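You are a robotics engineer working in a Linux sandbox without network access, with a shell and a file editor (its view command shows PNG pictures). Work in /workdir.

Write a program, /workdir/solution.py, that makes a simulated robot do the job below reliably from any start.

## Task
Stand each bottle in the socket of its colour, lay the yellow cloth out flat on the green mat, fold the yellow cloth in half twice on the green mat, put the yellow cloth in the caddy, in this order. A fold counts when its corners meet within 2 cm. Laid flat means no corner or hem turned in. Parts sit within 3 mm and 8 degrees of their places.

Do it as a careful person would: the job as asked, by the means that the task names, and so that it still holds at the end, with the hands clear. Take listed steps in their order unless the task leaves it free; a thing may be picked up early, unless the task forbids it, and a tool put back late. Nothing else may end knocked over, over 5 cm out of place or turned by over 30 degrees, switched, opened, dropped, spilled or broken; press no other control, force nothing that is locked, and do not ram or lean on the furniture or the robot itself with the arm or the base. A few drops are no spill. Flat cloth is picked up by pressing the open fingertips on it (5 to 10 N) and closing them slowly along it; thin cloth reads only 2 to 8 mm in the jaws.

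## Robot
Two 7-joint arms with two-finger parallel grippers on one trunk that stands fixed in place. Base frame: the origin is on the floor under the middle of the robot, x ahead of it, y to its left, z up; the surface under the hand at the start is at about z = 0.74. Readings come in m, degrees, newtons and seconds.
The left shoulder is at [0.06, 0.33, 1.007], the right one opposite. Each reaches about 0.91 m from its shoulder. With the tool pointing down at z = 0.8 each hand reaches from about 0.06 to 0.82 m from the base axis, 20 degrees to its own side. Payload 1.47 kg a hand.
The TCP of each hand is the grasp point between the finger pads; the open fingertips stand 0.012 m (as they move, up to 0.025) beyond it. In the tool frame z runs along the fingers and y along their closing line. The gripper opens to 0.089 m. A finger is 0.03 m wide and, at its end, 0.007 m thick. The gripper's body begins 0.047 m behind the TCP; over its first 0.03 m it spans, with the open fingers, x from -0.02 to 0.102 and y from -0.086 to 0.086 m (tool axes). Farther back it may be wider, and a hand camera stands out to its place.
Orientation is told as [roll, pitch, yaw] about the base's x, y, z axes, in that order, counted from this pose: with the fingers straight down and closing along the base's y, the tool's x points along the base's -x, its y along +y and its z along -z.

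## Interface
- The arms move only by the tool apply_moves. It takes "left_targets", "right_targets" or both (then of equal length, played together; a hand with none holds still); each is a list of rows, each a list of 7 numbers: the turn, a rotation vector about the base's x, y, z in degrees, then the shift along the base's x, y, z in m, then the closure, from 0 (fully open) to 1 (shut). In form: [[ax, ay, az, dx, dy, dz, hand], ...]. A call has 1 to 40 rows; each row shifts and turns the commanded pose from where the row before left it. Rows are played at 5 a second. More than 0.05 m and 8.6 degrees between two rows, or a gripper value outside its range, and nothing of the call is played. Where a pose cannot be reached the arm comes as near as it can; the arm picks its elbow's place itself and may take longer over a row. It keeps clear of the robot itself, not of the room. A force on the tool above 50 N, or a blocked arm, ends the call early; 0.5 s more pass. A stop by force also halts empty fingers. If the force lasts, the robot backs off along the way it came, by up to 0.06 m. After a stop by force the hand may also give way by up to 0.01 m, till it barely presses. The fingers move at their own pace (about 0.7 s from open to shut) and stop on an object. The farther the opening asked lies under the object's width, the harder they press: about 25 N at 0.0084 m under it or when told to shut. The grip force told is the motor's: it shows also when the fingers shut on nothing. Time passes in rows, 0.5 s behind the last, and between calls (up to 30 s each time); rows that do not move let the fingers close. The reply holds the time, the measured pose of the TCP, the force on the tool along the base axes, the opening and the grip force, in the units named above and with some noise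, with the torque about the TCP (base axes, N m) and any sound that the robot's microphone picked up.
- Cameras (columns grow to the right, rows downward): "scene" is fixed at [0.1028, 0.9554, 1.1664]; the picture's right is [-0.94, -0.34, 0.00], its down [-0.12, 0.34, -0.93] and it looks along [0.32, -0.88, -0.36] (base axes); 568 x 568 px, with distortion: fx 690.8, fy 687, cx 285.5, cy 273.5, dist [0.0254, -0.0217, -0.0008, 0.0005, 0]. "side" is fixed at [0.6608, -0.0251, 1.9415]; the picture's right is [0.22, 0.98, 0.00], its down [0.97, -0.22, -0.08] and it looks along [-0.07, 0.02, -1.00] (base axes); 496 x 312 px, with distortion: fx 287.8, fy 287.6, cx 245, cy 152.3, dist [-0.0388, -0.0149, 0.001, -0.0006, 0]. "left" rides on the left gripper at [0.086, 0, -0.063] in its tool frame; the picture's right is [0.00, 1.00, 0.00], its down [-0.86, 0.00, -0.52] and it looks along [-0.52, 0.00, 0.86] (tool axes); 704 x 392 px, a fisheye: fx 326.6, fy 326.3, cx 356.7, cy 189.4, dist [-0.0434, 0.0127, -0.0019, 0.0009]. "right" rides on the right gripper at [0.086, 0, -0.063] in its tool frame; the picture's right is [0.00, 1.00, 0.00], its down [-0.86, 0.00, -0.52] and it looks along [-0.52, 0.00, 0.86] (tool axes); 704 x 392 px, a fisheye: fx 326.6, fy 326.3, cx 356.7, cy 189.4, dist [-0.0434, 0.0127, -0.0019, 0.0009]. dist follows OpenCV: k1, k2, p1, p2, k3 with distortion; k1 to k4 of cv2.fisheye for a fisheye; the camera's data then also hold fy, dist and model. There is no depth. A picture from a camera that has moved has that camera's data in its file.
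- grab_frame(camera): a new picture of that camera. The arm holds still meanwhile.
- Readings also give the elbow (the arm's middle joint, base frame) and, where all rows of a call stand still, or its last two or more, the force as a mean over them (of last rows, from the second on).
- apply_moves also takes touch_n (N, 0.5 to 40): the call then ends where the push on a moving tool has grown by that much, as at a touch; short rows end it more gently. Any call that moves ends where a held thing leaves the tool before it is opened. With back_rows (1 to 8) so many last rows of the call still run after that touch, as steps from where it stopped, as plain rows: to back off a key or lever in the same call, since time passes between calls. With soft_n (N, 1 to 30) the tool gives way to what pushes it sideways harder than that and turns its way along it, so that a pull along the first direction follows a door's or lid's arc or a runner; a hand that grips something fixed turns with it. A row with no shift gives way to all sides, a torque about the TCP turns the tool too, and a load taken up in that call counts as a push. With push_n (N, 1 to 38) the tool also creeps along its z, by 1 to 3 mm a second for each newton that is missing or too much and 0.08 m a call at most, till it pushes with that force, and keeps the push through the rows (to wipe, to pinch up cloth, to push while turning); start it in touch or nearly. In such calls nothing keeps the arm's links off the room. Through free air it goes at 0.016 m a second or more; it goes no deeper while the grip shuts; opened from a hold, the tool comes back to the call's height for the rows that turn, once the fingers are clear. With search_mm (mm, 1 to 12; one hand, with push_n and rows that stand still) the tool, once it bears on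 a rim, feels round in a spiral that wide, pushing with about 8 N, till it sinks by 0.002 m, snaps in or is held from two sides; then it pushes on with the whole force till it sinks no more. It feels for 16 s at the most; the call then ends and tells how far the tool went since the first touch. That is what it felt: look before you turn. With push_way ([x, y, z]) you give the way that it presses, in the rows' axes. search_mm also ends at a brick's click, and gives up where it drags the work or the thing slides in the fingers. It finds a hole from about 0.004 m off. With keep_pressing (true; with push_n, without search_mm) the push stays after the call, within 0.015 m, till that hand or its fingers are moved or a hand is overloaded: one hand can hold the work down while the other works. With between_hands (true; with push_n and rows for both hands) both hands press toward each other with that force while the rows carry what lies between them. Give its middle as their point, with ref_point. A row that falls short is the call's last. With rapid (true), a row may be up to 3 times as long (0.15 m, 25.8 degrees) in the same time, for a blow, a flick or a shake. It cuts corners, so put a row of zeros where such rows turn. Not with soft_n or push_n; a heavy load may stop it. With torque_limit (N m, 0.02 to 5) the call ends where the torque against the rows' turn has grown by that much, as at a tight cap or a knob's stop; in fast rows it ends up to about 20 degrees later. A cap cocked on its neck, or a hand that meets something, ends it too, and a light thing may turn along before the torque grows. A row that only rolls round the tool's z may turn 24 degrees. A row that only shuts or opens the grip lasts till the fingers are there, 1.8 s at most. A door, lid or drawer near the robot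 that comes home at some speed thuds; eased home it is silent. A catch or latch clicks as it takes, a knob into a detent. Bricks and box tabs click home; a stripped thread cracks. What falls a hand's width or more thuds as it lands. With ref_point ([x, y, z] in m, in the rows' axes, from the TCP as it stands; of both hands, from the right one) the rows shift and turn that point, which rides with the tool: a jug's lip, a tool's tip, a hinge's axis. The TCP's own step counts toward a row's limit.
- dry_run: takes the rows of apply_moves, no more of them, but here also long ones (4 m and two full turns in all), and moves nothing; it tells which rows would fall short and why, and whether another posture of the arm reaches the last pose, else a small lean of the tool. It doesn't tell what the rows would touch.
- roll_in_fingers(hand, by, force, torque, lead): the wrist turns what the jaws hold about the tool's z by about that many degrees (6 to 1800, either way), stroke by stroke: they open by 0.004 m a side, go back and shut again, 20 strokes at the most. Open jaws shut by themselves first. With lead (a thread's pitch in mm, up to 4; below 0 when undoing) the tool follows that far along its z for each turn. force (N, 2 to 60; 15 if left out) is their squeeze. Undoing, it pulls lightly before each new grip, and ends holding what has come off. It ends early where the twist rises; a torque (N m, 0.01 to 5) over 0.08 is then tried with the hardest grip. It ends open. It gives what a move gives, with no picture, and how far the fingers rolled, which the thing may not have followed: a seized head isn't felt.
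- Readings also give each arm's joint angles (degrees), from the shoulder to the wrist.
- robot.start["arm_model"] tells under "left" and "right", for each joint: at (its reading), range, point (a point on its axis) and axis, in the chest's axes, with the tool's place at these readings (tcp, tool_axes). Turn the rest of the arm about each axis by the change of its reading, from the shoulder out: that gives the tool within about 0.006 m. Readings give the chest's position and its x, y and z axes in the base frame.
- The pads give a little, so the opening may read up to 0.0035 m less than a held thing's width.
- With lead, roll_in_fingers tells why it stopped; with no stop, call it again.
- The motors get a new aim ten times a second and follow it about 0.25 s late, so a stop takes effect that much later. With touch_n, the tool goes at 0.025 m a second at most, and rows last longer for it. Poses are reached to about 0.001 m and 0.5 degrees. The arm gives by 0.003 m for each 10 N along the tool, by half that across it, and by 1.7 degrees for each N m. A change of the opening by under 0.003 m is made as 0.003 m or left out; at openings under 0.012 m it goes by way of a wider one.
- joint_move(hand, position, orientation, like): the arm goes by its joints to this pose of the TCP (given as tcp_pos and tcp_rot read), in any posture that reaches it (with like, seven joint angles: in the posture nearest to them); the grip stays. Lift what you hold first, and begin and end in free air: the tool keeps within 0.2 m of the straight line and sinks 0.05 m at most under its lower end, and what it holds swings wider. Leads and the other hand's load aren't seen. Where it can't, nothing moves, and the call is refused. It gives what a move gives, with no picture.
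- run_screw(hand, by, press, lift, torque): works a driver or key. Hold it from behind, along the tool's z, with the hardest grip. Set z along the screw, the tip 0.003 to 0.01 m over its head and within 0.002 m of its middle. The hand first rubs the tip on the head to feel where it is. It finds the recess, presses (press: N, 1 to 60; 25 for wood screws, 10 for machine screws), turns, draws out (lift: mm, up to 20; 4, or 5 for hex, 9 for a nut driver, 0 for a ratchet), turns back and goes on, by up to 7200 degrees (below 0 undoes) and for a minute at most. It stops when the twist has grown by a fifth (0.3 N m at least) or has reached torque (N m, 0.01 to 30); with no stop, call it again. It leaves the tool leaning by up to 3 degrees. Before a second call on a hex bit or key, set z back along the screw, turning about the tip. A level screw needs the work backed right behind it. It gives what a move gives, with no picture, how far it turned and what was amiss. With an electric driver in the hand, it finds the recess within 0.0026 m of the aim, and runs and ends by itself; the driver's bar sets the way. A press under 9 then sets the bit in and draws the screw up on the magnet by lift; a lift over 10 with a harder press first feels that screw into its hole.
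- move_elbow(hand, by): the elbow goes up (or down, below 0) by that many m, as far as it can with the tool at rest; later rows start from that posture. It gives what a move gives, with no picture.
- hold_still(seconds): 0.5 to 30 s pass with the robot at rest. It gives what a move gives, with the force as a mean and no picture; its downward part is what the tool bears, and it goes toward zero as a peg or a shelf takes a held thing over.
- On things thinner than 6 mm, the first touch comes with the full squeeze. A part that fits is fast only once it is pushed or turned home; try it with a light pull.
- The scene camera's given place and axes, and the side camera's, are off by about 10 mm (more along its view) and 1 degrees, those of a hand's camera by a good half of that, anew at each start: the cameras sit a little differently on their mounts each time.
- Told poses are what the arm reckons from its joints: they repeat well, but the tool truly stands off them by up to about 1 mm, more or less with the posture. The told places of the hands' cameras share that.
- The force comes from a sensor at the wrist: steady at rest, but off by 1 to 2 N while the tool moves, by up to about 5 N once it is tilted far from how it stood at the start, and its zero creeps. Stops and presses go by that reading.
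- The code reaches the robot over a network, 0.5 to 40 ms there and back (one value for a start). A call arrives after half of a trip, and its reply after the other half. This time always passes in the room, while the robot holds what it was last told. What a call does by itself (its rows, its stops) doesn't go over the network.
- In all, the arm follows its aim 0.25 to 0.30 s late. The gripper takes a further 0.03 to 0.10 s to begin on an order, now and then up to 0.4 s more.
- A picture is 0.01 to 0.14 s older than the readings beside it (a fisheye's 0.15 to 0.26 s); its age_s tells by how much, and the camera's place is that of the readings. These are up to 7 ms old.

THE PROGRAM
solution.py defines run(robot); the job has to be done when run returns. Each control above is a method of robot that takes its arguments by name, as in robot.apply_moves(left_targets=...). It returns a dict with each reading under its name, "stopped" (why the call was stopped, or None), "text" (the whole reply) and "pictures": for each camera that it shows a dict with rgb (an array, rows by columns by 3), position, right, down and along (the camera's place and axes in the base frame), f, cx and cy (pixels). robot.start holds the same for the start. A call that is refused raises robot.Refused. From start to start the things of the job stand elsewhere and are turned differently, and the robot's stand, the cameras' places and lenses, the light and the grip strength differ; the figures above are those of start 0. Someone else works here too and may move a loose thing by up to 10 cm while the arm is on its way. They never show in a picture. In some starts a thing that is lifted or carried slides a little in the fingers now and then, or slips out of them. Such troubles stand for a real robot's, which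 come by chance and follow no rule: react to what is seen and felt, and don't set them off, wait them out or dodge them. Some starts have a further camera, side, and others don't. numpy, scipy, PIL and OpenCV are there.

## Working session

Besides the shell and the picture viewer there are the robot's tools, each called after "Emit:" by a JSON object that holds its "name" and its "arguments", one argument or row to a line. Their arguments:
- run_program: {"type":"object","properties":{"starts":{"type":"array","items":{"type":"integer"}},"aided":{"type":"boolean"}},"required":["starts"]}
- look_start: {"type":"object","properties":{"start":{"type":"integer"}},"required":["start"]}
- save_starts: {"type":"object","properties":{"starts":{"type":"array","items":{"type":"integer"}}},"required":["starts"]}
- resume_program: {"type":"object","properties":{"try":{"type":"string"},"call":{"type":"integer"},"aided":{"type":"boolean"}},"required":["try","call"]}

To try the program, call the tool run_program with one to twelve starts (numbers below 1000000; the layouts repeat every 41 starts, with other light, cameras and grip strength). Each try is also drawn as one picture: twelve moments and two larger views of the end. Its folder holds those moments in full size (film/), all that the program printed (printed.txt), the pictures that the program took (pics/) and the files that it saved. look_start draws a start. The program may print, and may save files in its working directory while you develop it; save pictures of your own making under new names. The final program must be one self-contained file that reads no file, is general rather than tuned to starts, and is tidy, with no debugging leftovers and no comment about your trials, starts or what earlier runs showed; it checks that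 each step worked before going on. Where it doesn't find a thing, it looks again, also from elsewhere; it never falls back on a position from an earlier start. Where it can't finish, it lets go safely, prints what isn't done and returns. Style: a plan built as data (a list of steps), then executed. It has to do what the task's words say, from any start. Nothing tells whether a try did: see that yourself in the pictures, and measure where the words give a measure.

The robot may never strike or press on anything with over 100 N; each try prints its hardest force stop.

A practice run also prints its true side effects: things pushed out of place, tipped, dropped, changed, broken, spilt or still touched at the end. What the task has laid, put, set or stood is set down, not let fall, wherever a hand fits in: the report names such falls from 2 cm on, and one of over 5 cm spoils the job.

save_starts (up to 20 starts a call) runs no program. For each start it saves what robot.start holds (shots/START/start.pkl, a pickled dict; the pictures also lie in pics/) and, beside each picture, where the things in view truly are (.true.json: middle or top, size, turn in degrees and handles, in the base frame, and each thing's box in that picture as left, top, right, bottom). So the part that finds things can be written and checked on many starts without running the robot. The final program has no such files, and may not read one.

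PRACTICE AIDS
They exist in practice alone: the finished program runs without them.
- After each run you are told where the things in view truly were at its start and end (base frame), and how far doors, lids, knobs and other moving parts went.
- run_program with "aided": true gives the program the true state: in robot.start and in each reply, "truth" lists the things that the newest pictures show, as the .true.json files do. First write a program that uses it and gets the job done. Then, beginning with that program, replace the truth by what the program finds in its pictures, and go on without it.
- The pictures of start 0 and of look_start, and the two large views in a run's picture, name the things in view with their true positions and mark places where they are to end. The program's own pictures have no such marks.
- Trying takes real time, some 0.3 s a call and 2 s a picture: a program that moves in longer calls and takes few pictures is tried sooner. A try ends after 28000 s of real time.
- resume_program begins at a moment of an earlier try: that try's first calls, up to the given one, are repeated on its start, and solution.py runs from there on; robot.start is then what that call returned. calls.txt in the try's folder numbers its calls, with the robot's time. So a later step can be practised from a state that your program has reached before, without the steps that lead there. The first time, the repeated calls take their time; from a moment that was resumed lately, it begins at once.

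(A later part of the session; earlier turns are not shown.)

View /workdir/dev/m1.png

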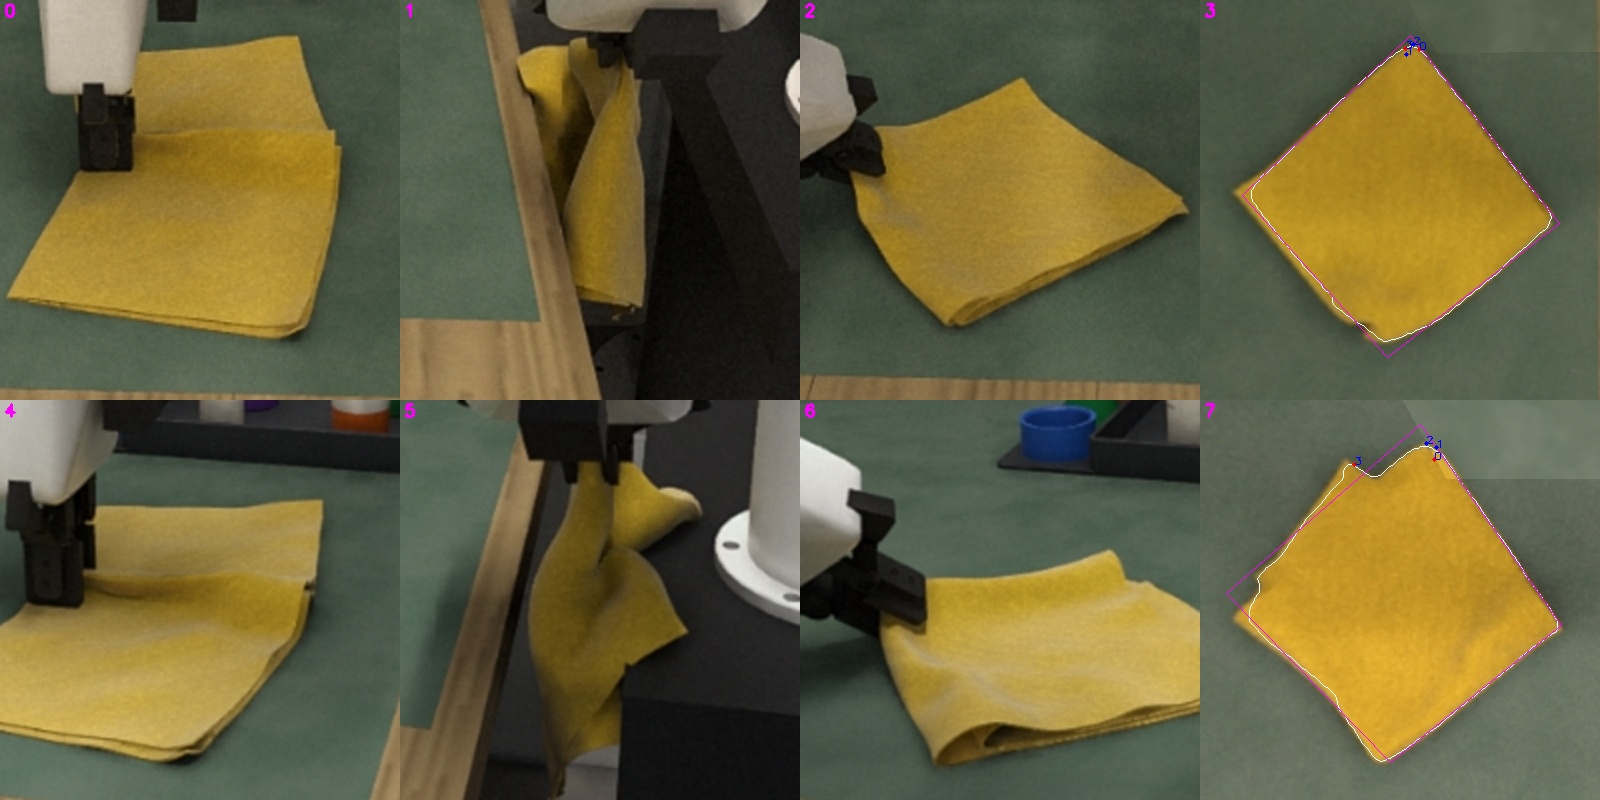

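```bash
cd /workdir/dev; wc -l src/*.py *.py; cat mk.sh; cat src/10_core.py
```

```text
   460 src/10_core.py
   223 src/20_caddy.py
   150 src/25_cloth.py
    95 src/30_job.py
   135 src/40_bottles.py
    77 src/45_room.py
   222 src/50_spread.py
   119 src/60_fold.py
    83 src/70_plan.py
    25 a1.py
    22 a2.py
    14 a3.py
    13 a4.py
    29 a5.py
    22 a6.py
    12 a7.py
    24 a8.py
    10 a9.py
    15 b1.py
    15 b2.py
    33 b3.py
    14 b4.py
     9 b5.py
     7 b6.py
    13 b7.py
     9 b8.py
    15 b9.py
   213 base.py
     4 c1.py
    15 c2.py
    18 c3.py
     6 c4.py
    14 c5.py
    74 dbg.py
    29 geo.py
    31 kin.py
    28 mock.py
    12 mont.py
    40 off.py
    42 rep.py
    14 res.py
     7 sc.py
     4 scn.py
    10 smoke.py
  1564 sol.py
     9 summ.py
    14 t1.py
    22 t10.py
    21 t11.py
    19 t12.py
    21 t13.py
    20 t14.py
    15 t15.py
    19 t16.py
    20 t17.py
    16 t18.py
    22 t19.py
    21 t2.py
    19 t20.py
    15 t21.py
    19 t22.py
    22 t23.py
    24 t24.py
    15 t3.py
    23 t4.py
    17 t5.py
    14 t6.py
    23 t7.py
    22 t8.py
    20 t9.py
    11 top.py
     2 u1.py
    23 u2.py
    11 u3.py
     4 u4.py
    14 u5.py
    31 u6.py
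     5 u7.py
    59 u8.py
    33 u9.py
    25 v1.py
    29 v2.py
    24 v3.py
  4733 total
#!/bin/bash
# mk.sh [extra files]: build dev/sol.py from the parts; with extras also solution.py = parts + extras
cd /workdir; cat dev/src/*.py > dev/sol.py
if [ $# -gt 0 ]; then cat dev/sol.py dev/dbg.py "$@" > solution.py; fi
"""Stand the bottles in their sockets, spread the cloth, fold it twice and put it in the caddy."""
from collections import Counter
from contextlib import suppress
from dataclasses import dataclass, field, replace
from itertools import permutations
from typing import Callable

import cv2
import numpy as np
from scipy import ndimage
from scipy.optimize import least_squares
from scipy.spatial.transform import Rotation

TABLE = 0.74
UP = np.array([0.0, 0.0, 1.0])
HANDS = ("left", "right")
SIDE = {"left": 1, "right": -1}
OTHER = {"left": "right", "right": "left"}
SHOULDER = {"left": np.array([0.06, 0.33, 1.007]), "right": np.array([0.06, -0.33, 1.007])}
ELBOW_OUT = {"left": 0.6, "right": 0.40}    # how far to its side each elbow may swing
ELBOW_LOW = 1.02                            # with the elbow that high the forearm clears the bottles
JOINT_MARGINS = (30, 6, 45, 6, 6, 6, 6)     # how far from its ends each joint is kept
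HOVER = 0.145                               # fingertips that high clear every bottle
OPEN = 0.089
TIP = 0.025                                 # from the TCP to the tips of the shut fingers
FINGERS_DOWN = np.diag([-1.0, 1.0, -1.0])


class Trouble(Exception):
    """A step did not come out as it should."""


# ---------------------------------------------------------------- geometry

def vec(*values):
    return np.array(values, float)


def norm(v):
    return np.linalg.norm(v, axis=-1)


def unit(v):
    v = np.asarray(v, float)
    return v / np.maximum(norm(v), 1e-12)[..., None]


def heading(degrees):
    a = np.radians(degrees)
    return np.stack([np.cos(a), np.sin(a)], axis=-1)


def bearing(v):
    return float(np.degrees(np.arctan2(v[1], v[0])))


def across(v):
    """The level vector a quarter turn to the left of v."""
    return np.stack([-v[..., 1], v[..., 0]], axis=-1)


def turned(points, degrees):
    c, s = heading(degrees)
    return np.asarray(points, float) @ np.array([[c, s], [-s, c]])


def at(xy, height=0.0):
    """Points that far above the table."""
    xy = np.asarray(xy, float)[..., :2]
    return np.concatenate([xy, np.zeros(xy.shape[:-1] + (1,)) + TABLE + height], axis=-1)


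def wrap(degrees, middle=0.0):
    return (degrees - middle + 180.0) % 360.0 - 180.0 + middle


def to_segment(points, a, b):
    """Distances of points from the segment a-b."""
    t = np.clip((points - a) @ (b - a) / max((b - a) @ (b - a), 1e-12), 0, 1)
    return norm(points - a - t[..., None] * (b - a))


@dataclass
class Pose:
    """Place of the shut fingertips, turn about the vertical, the level way in which the
    fingers lean (its length in degrees) and the opening (None: as it is)."""
    tip: np.ndarray
    yaw: float
    lean: np.ndarray = field(default_factory=lambda: np.zeros(2))
    gap: float = None

    @property
    def axes(self):
        tilt = Rotation.from_rotvec([self.lean[1], -self.lean[0], 0.0], degrees=True)
        return (tilt * Rotation.from_euler("z", self.yaw, degrees=True)).as_matrix() @ FINGERS_DOWN

    @property
    def tcp(self):
        return self.tip - TIP * self.axes[:, 2]

    def shifted(self, by, **changes):
        return replace(self, tip=self.tip + by, **changes)

    def toward(self, other, t):
        return Pose(self.tip + t * (other.tip - self.tip), self.yaw + t * (other.yaw - self.yaw),
                    self.lean + t * (other.lean - self.lean), self.gap + t * (other.gap - self.gap))


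def extension(hand, pose):
    """The distance from the shoulder to the wrist at this pose."""
    along = pose.axes[:, 2]
    flange = pose.tcp - 0.247 * along - SHOULDER[hand]
    way = unit(flange) - 0.2 * UP
    return norm(flange - 0.076 * unit(way - along * (way @ along)))


def slack(hand, pose):
    """How much farther the arm could stretch or fold at this pose."""
    length = extension(hand, pose)
    return min(0.632 - length, length - 0.18)


def reachable(hand, pose):
    """The pose with as little lean, away from the shoulder or toward it, added as the arm needs."""
    outward = unit(pose.tip[:2] - SHOULDER[hand][:2]) * np.sign(extension(hand, pose) - 0.4)
    for extra in range(60):
        leaning = replace(pose, lean=pose.lean + extra * outward)
        if slack(hand, leaning) > 0:
            break
    return leaning


def gripper_boxes(gap):
    """Boxes that hold one half of the gripper, in the tool's axes."""
    half = (gap or 0.0) / 2
    return np.array([((-0.015, half, -0.030), (0.015, half + 0.011, TIP)),
                     ((-0.016, half, -0.047), (0.016, half + 0.030, -0.030)),
                     ((-0.020, 0.0, -0.130), (0.020, half + 0.048, -0.047)),
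                     ((-0.038, 0.0, -0.300), (0.038, 0.055, -0.050)),
                     ((0.0, 0.0, -0.130), (0.105, 0.030, -0.047)),
                     ((-0.062, 0.0, -0.130), (0.0, 0.030, -0.083))])


def gripper_points(pose):
    """Points all over the gripper at this pose."""
    shares = np.moveaxis(np.mgrid[0:1:3j, 0:1:2j, 0:1:4j], 0, -1).reshape(-1, 1, 3)
    low, high = np.moveaxis(gripper_boxes(pose.gap), 1, 0)
    points = (low + shares * (high - low)).reshape(-1, 3)
    return pose.tcp + np.vstack([points, points * (1, -1, 1)]) @ pose.axes.T


def clearance(pose, points):
    """The least distance between the gripper at this pose and these points."""
    q = (points - pose.tcp) @ pose.axes
    q[:, 1] = abs(q[:, 1])
    boxes = gripper_boxes(pose.gap)
    beyond = np.maximum(boxes[:, 0] - q[:, None], q[:, None] - boxes[:, 1])
    return float((norm(beyond.clip(0)) + beyond.max(axis=2).clip(None, 0)).min(initial=1.0))


def easy_yaw(hand, tip):
    """The yaw at which the last joint stands in the middle of its range."""
    return bearing(tip[:2] - SHOULDER[hand][:2]) + 180.0 * SIDE[hand]


def yaw_fits(hand, pose, margin=15.0):
    return abs(pose.yaw - easy_yaw(hand, pose.tip)) < 180.0 - margin


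# ---------------------------------------------------------------- cameras

class View:
    """A picture with its camera. mount corrects the told camera: a turn and a shift in its axes."""

    def __init__(self, picture, mount):
        self.rgb = np.ascontiguousarray(picture["rgb"])
        u, _, vt = np.linalg.svd(np.array([picture[k] for k in ("right", "down", "along")], float).T)
        self.told_axes, self.told_place = u @ vt, np.array(picture["position"], float)
        self.focus = vec(picture["f"], picture.get("fy", picture["f"]))
        self.centre = vec(picture["cx"], picture["cy"])
        self.dist = np.array(picture["dist"], float)
        self.mount = mount
        hsv = cv2.cvtColor(cv2.GaussianBlur(self.rgb, (0, 0), 0.7).astype(np.float32) / 255, cv2.COLOR_RGB2HSV)
        self.hue, self.sat, self.val = cv2.split(hsv)
        self.mat = (abs(self.hue - 118) < 52) & (self.sat > 0.08) & (self.sat < 0.36) & (self.val > 0.2)
        self.mat_rgb = np.median(self.rgb[self.mat], axis=0) if self.mat.sum() > 2000 else vec(105, 122, 102)
        self.mat_level = self.mat_rgb.max() / 255

    @property
    def axes(self):
        return self.told_axes @ Rotation.from_rotvec(self.mount[:3]).as_matrix()

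    @property
    def place(self):
        return self.told_place + self.told_axes @ self.mount[3:]

    def project(self, points):
        q = (np.asarray(points, float) - self.place) @ self.axes
        r = np.hypot(q[..., 0], q[..., 1]) + 1e-12
        t = np.minimum(np.arctan2(r, q[..., 2]), 1.6)
        stretch = t * (1 + t * t * np.polyval(self.dist[::-1], t * t)) / r
        return q[..., :2] * stretch[..., None] * self.focus + self.centre

    def rays(self, pixels):
        n = (np.asarray(pixels, float) - self.centre) / self.focus
        t = seen = np.maximum(norm(n), 1e-9)
        for _ in range(6):
            t = seen / (1 + t * t * np.polyval(self.dist[::-1], t * t))
        q = np.concatenate([n * (np.sin(t) / seen)[..., None], np.cos(t)[..., None]], axis=-1)
        return q @ self.axes.T

    def hit(self, pixels, height=0.0):
        rays = self.rays(pixels)
        return self.place + rays * ((TABLE + height - self.place[2]) / rays[..., 2])[..., None]

    def inside(self, pixels):
        rows, columns = self.hue.shape
        return ((pixels > 2) & (pixels < (columns - 3, rows - 3))).all(axis=-1) & (norm(pixels - self.centre) < 340)

    def clear(self, pixels):
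        """Which pixels lie inside and are not hidden by the hand's own, nearly shut fingers."""
        below = pixels[..., 1] - self.centre[1] - 20
        wedge = (below > 0) & (abs(pixels[..., 0] - self.centre[0]) < 70 + 0.5 * below + 2 * (below - 110).clip(0))
        return self.inside(pixels) & ~wedge

    def tones(self):
        """How much more red and how much less blue than the mat each pixel is."""
        tone = np.log((cv2.GaussianBlur(self.rgb.astype(np.float32), (0, 0), 0.7) + 4) / (self.mat_rgb + 4))
        return tone[..., 0] - tone[..., 1], tone[..., 1] - tone[..., 2]

    def colour(self, hue):
        """How much each pixel is of that strong hue (None: white), from 0 to 1."""
        if hue is None:
            bright = np.clip((self.val * (1 - self.sat) / self.mat_level - 0.85) / 0.25, 0, 1)
            return bright * np.clip((0.36 - self.sat) / 0.08, 0, 1) * ~self.mat
        width = 7 if 15 < hue < 60 else 15
        near = np.clip((width + 4 - abs(wrap(self.hue - hue))) / 4, 0, 1)
        return near * np.clip((self.sat - (0.58 if 15 < hue < 60 else 0.38)) / 0.08, 0, 1) * (self.val > 0.1)


def sample(image, pixels):
    """The image at these pixels (any shape of at least two axes); 0 outside."""
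    if not pixels.size:
        return np.zeros(pixels.shape[:-1] + image.shape[2:])
    grid = pixels.reshape(-1, pixels.shape[-2], 2).astype(np.float32)
    out = cv2.remap(image.astype(np.float32), grid[..., 0], grid[..., 1], cv2.INTER_LINEAR)
    return out.reshape(pixels.shape[:-1] + image.shape[2:])


class Grid:
    """A level raster over the table: rows along x, columns along y."""

    def __init__(self, low, high, cell):
        self.low, self.cell = np.asarray(low, float), cell
        self.shape = tuple(int(n) for n in np.round((np.asarray(high) - self.low) / cell))
        self.xy = self.low + cell * np.moveaxis(np.indices(self.shape), 0, -1)

    def index(self, xy):
        return (np.asarray(xy)[..., :2] - self.low) / self.cell

    def read(self, image, xy, outside=0.0):
        index = np.moveaxis(self.index(xy), -1, 0)
        values = ndimage.map_coordinates(image.astype(float), index.reshape(2, -1), order=1, cval=outside)
        return values.reshape(index.shape[1:])

    def ring_mean(self, image, inner, outer):
        n = int(outer / self.cell) + 1
        r = self.cell * np.hypot(*np.mgrid[-n:n + 1, -n:n + 1])
        kernel = ((r >= inner) & (r <= outer)).astype(np.float32)
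        return cv2.filter2D(image.astype(np.float32), -1, kernel / kernel.sum())

    def peak(self, image):
        index = np.unravel_index(np.argmax(image), self.shape)
        return self.xy[index].copy(), float(image[index])


# ---------------------------------------------------------------- arms

class Chain:
    """An arm's joints, to foresee which postures a way of the hand leads through."""

    def __init__(self, hand, model, chest):
        self.hand = hand
        self.zero, self.range = np.array(model["at"]), np.array(model["range"])
        self.points, self.lines = np.array(model["point"]) + chest, unit(model["axis"])
        self.tcp, self.axes = np.array(model["tcp"]) + chest, np.array(model["tool_axes"]).T

    def solve(self, angles):
        """The TCP, the tool's axes, the Jacobian, and the places of the elbow and of its housing."""
        turn, shift, points, lines = np.eye(3), np.zeros(3), [], []
        for point, line, angle in zip(self.points, self.lines, np.radians(angles - self.zero)):
            points.append(turn @ point + shift)
            lines.append(turn @ line)
            turn = turn @ cv2.Rodrigues(line * angle)[0]
            shift = points[-1] - turn @ point
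        tcp = turn @ self.tcp + shift
        jacobian = np.hstack([np.cross(lines, tcp - np.array(points)), lines]).T
        return tcp, turn @ self.axes, jacobian, np.array([points[3], points[3] - 0.095 * lines[3]])

    def track(self, angles, tcp, axes):
        for _ in range(2):
            here, turn, jacobian, _ = self.solve(angles)
            miss = np.append(tcp - here, cv2.Rodrigues(axes @ turn.T)[0])
            angles = angles + np.degrees(jacobian.T @ np.linalg.solve(jacobian @ jacobian.T + 1e-5 * np.eye(6), miss))
        return angles

    def swivels(self, start):
        """Other postures for the same pose of the tool, that the joints reach with the tool straying and sinking little."""
        tcp, axes = self.solve(start)[:2]
        mirrored = self.track(wrap(start * vec(1, -1, 1, 1, 1, 1, 1) + vec(180, 0, 180, 0, 0, 0, 0)), tcp, axes)
        ends = [(angles, sign * np.linalg.svd(self.solve(angles)[2])[2][-1]) for angles in (start, mirrored) for sign in (1, -1)]
        for _ in range(24):
            for k, (angles, way) in enumerate(ends):
                free = np.linalg.svd(self.solve(angles)[2])[2][-1]
                way = free * np.sign(free @ way)
                ends[k] = angles, _ = self.track(angles + 12 * way, tcp, axes), way
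                strays = np.array([self.solve(start + t * (angles - start))[0] - tcp for t in (0.25, 0.5, 0.75)])
                if norm(strays).max() < 0.09 and -strays[:, 2].min() < max(tcp[2] - TIP - TABLE - HOVER, 0.008):
                    yield angles

    def strains(self, angles, path):
        """For each pose: above 0 where a joint comes to its end, or the elbow too far in, out or down."""
        side = SIDE[self.hand]
        for pose in path:
            angles = self.track(angles, pose.tcp, pose.axes)
            beyond = (np.maximum(angles - self.range[:, 1], self.range[:, 0] - angles) + JOINT_MARGINS).max()
            elbow = self.solve(angles)[3]
            inward = min(0.17, 0.2 + 0.4 * side * pose.tcp[1]) - side * elbow[0, 1]
            outward = (side * elbow[:, 1]).max() - ELBOW_OUT[self.hand]
            yield max(outward, 0.3 * inward, ELBOW_LOW - elbow[:, 2].min(), 0.001 * beyond)

    def best_posture(self, angles, path):
        """The posture from which the arm gets farthest along the path unstrained (None: this one), and how far."""
        def rate(angles):
            worst = np.maximum.accumulate(list(self.strains(angles, path)))
            return int((worst <= 0).sum()), -worst[min((worst <= 0).sum() + 2, len(path) - 1)]

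        best, rating = None, rate(angles)
        if rating[0] < len(path):
            rating = (rating[0], rating[1] + 0.005)
            for other in self.swivels(angles):
                rating, best = max((rating, best), (rate(other), other), key=lambda option: option[0])
                if rating > (len(path), 0.015):
                    break
        return best, rating[0]


def between(start, goal, count):
    goal = replace(goal, gap=start.gap) if goal.gap is None else goal
    return [start.toward(goal, k / count) for k in range(1, count + 1)]


def rows_needed(start, goal, step, turn):
    swing = np.hypot(goal.yaw - start.yaw, norm(goal.lean - start.lean))
    return max(1, int(np.ceil(max(norm(goal.tip - start.tip) / step, swing / turn))))


class Arms:
    """Moves the hands through poses and takes their pictures."""

    def __init__(self, robot):
        self.robot, self.reply = robot, robot.start
        self.asked_gap = {h: 0.0 if self.reply[h + "_finger_force"] > 2 else min(self.gap(h), OPEN) for h in HANDS}
        self.mount = {h: np.zeros(6) for h in HANDS}
        self.chain = {h: Chain(h, robot.start["arm_model"][h], robot.start["chest position"]) for h in HANDS}

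    def angles(self, hand):
        return np.array(self.reply[hand + "_joint angles"])

    def gap(self, hand):
        return self.reply[hand + "_finger_gap"]

    def holds(self, hand):
        return self.asked_gap[hand] == 0 and self.gap(hand) > 0.0005

    def pose(self, hand):
        turn = Rotation.from_euler("xyz", self.reply[hand + "_tcp_rot"], degrees=True)
        along = turn.apply(-UP)
        lean = unit(along[:2]) * np.degrees(np.arccos(np.clip(-along[2], -1, 1)))
        tip = np.array(self.reply[hand + "_tcp_pos"]) + TIP * along
        level = Rotation.from_rotvec([-lean[1], lean[0], 0.0], degrees=True) * turn
        yaw = wrap(bearing(level.apply([1.0, 0.0, 0.0])), easy_yaw(hand, tip) + SIDE[hand] * self.angles(hand)[6])
        return Pose(tip, yaw, lean, self.asked_gap[hand])

    @property
    def touched(self):
        return "as was asked" in self.reply["text"]

    @property
    def lost(self):
        return "left the tool" in self.reply["text"]

    def play(self, rows, **options):
        """Plays rows (turn, shift, opening) for each hand, until they end or are stopped."""
        count = len(next(iter(rows.values())))
        for first in range(0, count, 40):
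            part = {h: r[first:first + 40] for h, r in rows.items()}
            targets = {h + "_targets": [[*map(float, row[:6]), float(np.clip(1 - row[6] / OPEN, 0, 1))] for row in r]
                       for h, r in part.items()}
            self.reply = self.robot.apply_moves(**targets, **options)
            self.asked_gap.update({h: r[-1][6] for h, r in part.items()})
            if self.reply["stopped"]:
                if not (self.touched or self.lost):
                    raise Trouble(self.reply["stopped"])
                return
            if "would meet" in self.reply["text"] or "out of reach" in self.reply["text"]:
                raise Trouble("an arm fell short of its way")

    def paths(self, ways, step, turn):
        """The poses, row by row and all hands in step, from where the hands are through their ways."""
        ways = {h: w if isinstance(w, list) else [w] for h, w in ways.items()}
        paths = {h: [self.pose(h)] for h in ways}
        for goals in zip(*ways.values()):
            count = max(rows_needed(paths[h][-1], goal, step, turn) for h, goal in zip(ways, goals))
            for h, goal in zip(ways, goals):
                paths[h] += between(paths[h][-1], goal, count)
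        return paths

    def follow(self, paths, rest=0, **options):
        rows = {h: [[*Rotation.from_matrix(b.axes @ a.axes.T).as_rotvec(degrees=True), *(b.tcp - a.tcp), b.gap]
                    for a, b in zip(path, path[1:])] for h, path in paths.items()}
        self.play({h: r + [[0] * 6 + [r[-1][6]]] * rest for h, r in rows.items()}, **options)

    def go(self, ways, step=0.04, turn=7.5, **options):
        """Takes each hand through its poses, and rests for so many rows."""
        self.follow(self.paths(ways, step, turn), **options)

    def tuck(self, hand, way):
        """In free air: swings the elbow to where it stays tucked in along that way. Tells for how many rows it does."""
        posture, count = self.chain[hand].best_posture(self.angles(hand), self.paths({hand: way}, 0.05, 12)[hand][1:])
        if posture is not None:
            self.reply = self.robot.joint_move(hand=hand, position=self.reply[hand + "_tcp_pos"],
                                               orientation=self.reply[hand + "_tcp_rot"], like=posture.tolist())
        return count

    def travel(self, ways, rest=0):
        """go, for empty hands in free air: in as many legs as it takes to keep the elbows tucked in."""
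        paths = self.paths(ways, 0.04, 7.5)
        while len(next(iter(paths.values()))) > 1:
            count = max(min(self.tuck(hand, path[1:]) for hand, path in paths.items()), 3)
            last = count + 1 >= len(next(iter(paths.values())))
            self.follow({h: path[:count + 1] for h, path in paths.items()}, rest=rest * last)
            paths = {h: path[count:] for h, path in paths.items()}

    def set_gap(self, hands, gap, rest=0):
        self.play({h: [[0] * 6 + [gap]] * (1 + rest) for h in hands})

    def look(self, hand):
        return View(self.robot.grab_frame(camera=hand)["pictures"][hand], self.mount[hand])

    def viewpoint(self, hand, xy, height, yaw, lean=22.0, gap=OPEN):
        """A pose, the fingers that high, from which the hand's camera looks at xy."""
        pose = Pose(at(xy, height), yaw, -lean * heading(yaw), gap)
        for _ in range(3):
            leaning = reachable(hand, pose)
            camera = leaning.tcp + leaning.axes @ vec(0.086, 0, -0.063)
            along = leaning.axes @ vec(-0.45, 0, 0.89)
            miss = np.asarray(xy) - (camera + along * (TABLE - camera[2]) / along[2])[:2]
            pose = pose.shifted(np.append(0.7 * miss, 0))
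        return reachable(hand, pose)
```

```bash
cd /workdir/dev; cat src/25_cloth.py src/30_job.py
```

```text
# ---------------------------------------------------------------- seeing the mat and the cloth

CLOTH = 0.31                                # the length of the cloth's hems
MAT = vec(0.54, 0.75)


def largest(mask):
    labels, count = ndimage.label(mask)
    return labels == 1 + np.argmax(np.bincount(labels.ravel(), minlength=2)[1:]) if count else mask


def find_mat(views):
    """The mat's near right and far left corners, by its near and left edges, or None."""
    grid = Grid((0.1, -0.5), (1.0, 0.7), 0.003)
    seen = np.zeros(grid.shape, bool)
    for view in views:
        red, yellow = view.tones()
        pixels = view.project(at(grid.xy))
        seen |= (sample(np.hypot(red, yellow) < 0.09, pixels) > 0.5) & view.inside(pixels)
    xy = grid.xy[largest(ndimage.binary_opening(seen, iterations=3))]
    if len(xy) * grid.cell ** 2 < 0.08:
        return None
    near_right = vec(np.percentile(xy[:, 0], 0.5) - 0.002, np.percentile(xy[:, 1], 99.5) + 0.002 - MAT[1])
    return near_right, near_right + MAT


def fit_line(points):
    """A point on the best line through these points, its direction from first to last, and the largest miss."""
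    middle = points.mean(axis=0)
    way = np.linalg.svd(points - middle, full_matrices=False)[2][0]
    way = way * np.sign(way @ (points[-1] - points[0]) or 1)
    return middle, way, float(abs((points - middle) @ across(way)).max())


def crossing(first, second):
    (a, u, _), (b, v, _) = first, second
    return a + u * ((b - a) @ across(v)) / (u @ across(v) or 1e-9)


@dataclass
class Corner:
    """A point of the cloth's outline that may be one of its own corners."""
    place: np.ndarray
    inward: np.ndarray
    angle: float
    index: int                              # along the outline
    promise: float


class Cloth:
    """The cloth's footprint: the spots that the nearest view shows yellow, where the others roughly agree."""
    STEP = 0.002

    def __init__(self, views, mat, height=0.002):
        self.grid = grid = Grid((0.1, -0.35), (0.95, 0.8), 0.0015)
        on_mat = ((grid.xy > mat[0] + 0.008) & (grid.xy < mat[1] - 0.008)).all(axis=-1)
        nearest, mask, agreed = np.full(grid.shape, 9.0), np.zeros(grid.shape, bool), np.ones(grid.shape, bool)
        for view in views:
            pixels = view.project(at(grid.xy, height))
            red, yellow, light = (sample(image, pixels) for image in (*view.tones(), view.val))
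            own = (yellow > 0.40) | ndimage.binary_erosion(on_mat & (red > 0.18) & (yellow > 0.08))
            own &= (red > 0.02) & (red < 0.34 + 0.17 * yellow) & (light > 0.1)
            distance = np.where(view.clear(pixels), norm(grid.xy - view.place[:2]), 9.0)
            mask = np.where(distance < nearest, own, mask)
            agreed &= ndimage.binary_dilation(own | (distance > 0.5), iterations=4)
            nearest = np.minimum(nearest, distance)
        unseen = nearest > 1
        self.mask = ndimage.binary_fill_holes(largest(ndimage.binary_opening(mask & agreed)))
        self.area = self.mask.sum() * grid.cell ** 2
        self.found = self.area > 0.06 * CLOTH ** 2
        if self.found:
            self.whole = not (ndimage.binary_dilation(self.mask, iterations=2) & unseen).any()
            self.middle = grid.xy[self.mask].mean(axis=0)
            self.outline = self.trace()
            back, ahead = (unit(np.roll(self.outline, k, axis=0) - self.outline) for k in (10, -10))
            self.angles = np.degrees(np.arctan2((across(ahead) * back).sum(axis=1), (ahead * back).sum(axis=1))) % 360

    def trace(self):
        """The outline in even steps, counterclockwise."""
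        contour = max(cv2.findContours(np.uint8(self.mask), cv2.RETR_EXTERNAL, cv2.CHAIN_APPROX_NONE)[0], key=len)
        points = self.grid.low + self.grid.cell * contour[:, 0, ::-1]
        points = points if cv2.contourArea(np.float32(points), True) > 0 else points[::-1]
        points = ndimage.gaussian_filter1d(points, 0.8, axis=0, mode="wrap")
        points = np.vstack([points, points[:1]])
        run = np.append(0, np.cumsum(norm(np.diff(points, axis=0))))
        steps = np.arange(0, run[-1] - self.STEP / 2, self.STEP)
        return np.column_stack([np.interp(steps, run, points[:, k]) for k in (0, 1)])

    def stretch(self, index, start, end):
        """The outline between two distances from one of its points."""
        count = round(abs(end - start) / self.STEP) + 1
        return self.outline[(index + np.round(np.linspace(start, end, count) / self.STEP).astype(int)) % len(self.outline)]

    def covers(self, xy):
        return self.grid.read(self.mask, xy) > 0.5

    def corners(self):
        """The outline's sharp, outward turns, counterclockwise."""
        angle, found = self.angles, []
        for index in np.flatnonzero((angle == ndimage.minimum_filter1d(angle, 21, mode="wrap")) & (angle < 140)):
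            sides = [fit_line(self.stretch(index, 0.006 * sign, 0.04 * sign)) for sign in (1, -1)]
            opening = (bearing(sides[1][1]) - bearing(sides[0][1])) % 360
            blunt = norm(crossing(*sides) - self.outline[index]) * np.sin(np.radians(min(opening, 90) / 2))
            doubt = (max(opening - 95, 0) / 20 + max(80 - opening, 0) / 60 + min(blunt / 0.004, 2)
                     + min(max(side[2] for side in sides) / 0.004, 1))
            found.append(Corner(self.outline[index], heading(bearing(sides[0][1]) + opening / 2), opening, index, 3 - doubt))
        return found

    def hem_promise(self, first, second):
        """How much the outline from one corner on to another looks like one hem."""
        angles = np.roll(self.angles, -first.index)[:(second.index - first.index) % len(self.angles)]
        length, span = len(angles) * self.STEP, norm(second.place - first.place)
        kinks = (abs(angles[10:-10] - 175) - 15).clip(0).sum() / 10
        return 8 * min(span, CLOTH) - 30 * max(span - CLOTH - 0.015, 0) - 15 * max(length - CLOTH - 0.02, 0) - kinks / 30

    def box(self):
        """The corners, counterclockwise, of the four straight sides that fit the outline."""
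        corners = cv2.boxPoints(cv2.minAreaRect(np.float32(self.outline * 1000))).astype(float) / 1000
        corners = corners if cv2.contourArea(np.float32(corners), True) > 0 else corners[::-1]
        for reach in (0.03, 0.012):
            lines = []
            for a, b in zip(corners, np.roll(corners, -1, axis=0)):
                along, aside = (self.outline - a) @ unit(b - a), (self.outline - a) @ across(unit(b - a))
                near = np.flatnonzero((abs(along / norm(b - a) - 0.5) < 0.38) & (abs(aside) < reach))
                lines.append(fit_line(self.outline[near[np.argsort(along[near])]] if len(near) > 15 else np.array([a, b])))
            corners = np.array([crossing(lines[k - 1], lines[k]) for k in range(4)])
        return corners

    def flaw(self):
        """How far the outline is off its box at the worst."""
        box = self.box()
        rim = np.vstack([np.linspace(a, b, 100, endpoint=False) for a, b in zip(box, np.roll(box, -1, axis=0))])
        apart = norm(rim[:, None] - self.outline)
        return max(apart.min(axis=0).max(), apart.min(axis=1).max())

    def corner_flaws(self):
        """The corners of its box, each with how far the cloth stays off it."""
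        return [(corner, norm(self.outline - corner).min()) for corner in self.box()]

    def sides(self):
        """The lengths of its box's sides, the shortest first."""
        box = self.box()
        return np.sort(norm(box - np.roll(box, 1, axis=0)))

    def fits(self, width, length, under, over, flaw):
        """Whether it is a rectangle of that size, within these bounds."""
        beyond = self.sides() - (width, width, length, length)
        return self.whole and ((-under < beyond) & (beyond < over)).all() and self.flaw() < flaw


# ---------------------------------------------------------------- the job

OWN_SIDE = {"left": (0.0, 0.6), "right": (-0.3, 0.15)}     # the y's at which a hand clears the resting one
OUTLOOKS = ((0.0, 0.0), (-0.06, -0.06), (0.05, 0.05))       # where to look from next, when a look has not done


def above(hand, pose, height=HOVER):
    return reachable(hand, replace(pose, tip=at(pose.tip, height)))


class Job:
    """What is known of the table, and the hands that work on it."""

    def __init__(self, robot):
        self.arms = Arms(robot)
        self.mat = None
        self.caddy = None
        self.home = None                    # where the caddy stood at first
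        self.bottles = {}
        self.cloth = None
        self.aim = None                     # where the cloth is to be looked for
        self.surveys = 0
        self.spreads = []                   # the cloth's area before each spreading
        self.laid_by = []                   # where the hands let go of it after the last one
        self.touch_ups = 0                  # how often it has been smoothed since

    def rest_pose(self, hand):
        tip = vec(0.36, 0.46, 0.98) if hand == "left" else vec(0.27, -0.32, 1.0)
        return Pose(tip, 180.0 * SIDE[hand], vec(0, 0), OPEN)

    def rise(self, *hands, height=0.2):
        poses = {h: self.arms.pose(h) for h in hands}
        low = {h: above(h, p, height) for h, p in poses.items() if p.tip[2] < TABLE + height - 0.005}
        if low:
            self.arms.travel(low)

    def rest(self, hand):
        if norm(self.arms.pose(hand).tip - self.rest_pose(hand).tip) > 0.02:
            self.rise(hand)
            self.arms.travel({hand: self.rest_pose(hand)})

    def look_from(self, hand, xy, height=0.2, yaw=180.0):
        self.rest(OTHER[hand])
        self.rise(hand)
        pose = self.arms.viewpoint(hand, xy, height, yaw * SIDE[hand])
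        pose.tip[1] = np.clip(pose.tip[1], *OWN_SIDE[hand])
        self.arms.travel({hand: reachable(hand, pose)}, rest=2)
        return self.arms.look(hand)

    def look_with_both(self, xy, apart, gap):
        self.rise(*HANDS)
        self.arms.travel({h: self.arms.viewpoint(h, xy + vec(0, SIDE[h] * apart / 2), 0.32, 180.0 * SIDE[h], gap=gap)
                          for h in HANDS}, rest=2)
        return [self.arms.look(h) for h in HANDS]

    def look_at_cloth(self):
        """Looks at the cloth from both hands, again and from elsewhere until all of it shows."""
        xy, self.cloth = self.mat[0] + (0.2, MAT[1] - 0.2) if self.aim is None else self.aim, None
        for aside in (*OUTLOOKS, (0.0, -0.25), (0.0, 0.0)):
            cloth = Cloth(self.look_with_both(np.clip(xy + aside, (0.34, -0.05), (0.6, 0.4)), 0.34, 0.014), self.mat)
            if cloth.found:
                self.cloth = cloth
                self.aim = xy = cloth.middle
                if cloth.whole:
                    break
        if not self.cloth:
            raise Trouble("the cloth is not to be seen")


def survey(job):
    """Finds the mat, the caddy and the bottles, and sets the hands' cameras right by the caddy's rings."""
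    aside = vec(*OUTLOOKS[job.surveys % len(OUTLOOKS)])
    job.surveys += 1
    job.bottles = {}
    views = job.look_with_both(vec(0.52, 0.05) + aside, 0.4, OPEN)
    guesses = [caddy for caddy in (job.caddy, spot_caddy(views)) if caddy is not None]
    job.caddy = None
    if not guesses:
        raise Trouble("the caddy is not to be seen")
    caddy, _ = max((fit_caddy(views, guess) for guess in guesses), key=lambda fit: fit[1])
    middle = in_caddy(caddy, (0.04, -0.04)) + aside / 2
    for hand in HANDS[::-1]:
        for yaw, outward in ((250, 0.06), (160, 0.0), (70, 0.0)):
            views.append(job.look_from(hand, middle + vec(0, outward * SIDE[hand]), yaw=yaw))
    caddy, edges = fit_caddy(views, caddy, list(job.arms.mount.values()))
    job.mat = find_mat(views[:2])
    if edges < 600 or job.mat is None:
        job.arms.mount = {hand: np.zeros(6) for hand in HANDS}
        raise Trouble("the caddy or the mat is not to be seen")
    job.caddy, job.home = caddy, caddy if job.home is None else job.home
    job.bottles = find_bottles(views[2:], caddy[:2], 0.3)
    if len(job.bottles) < len(BOTTLES):
        raise Trouble("a bottle is not to be seen")
```

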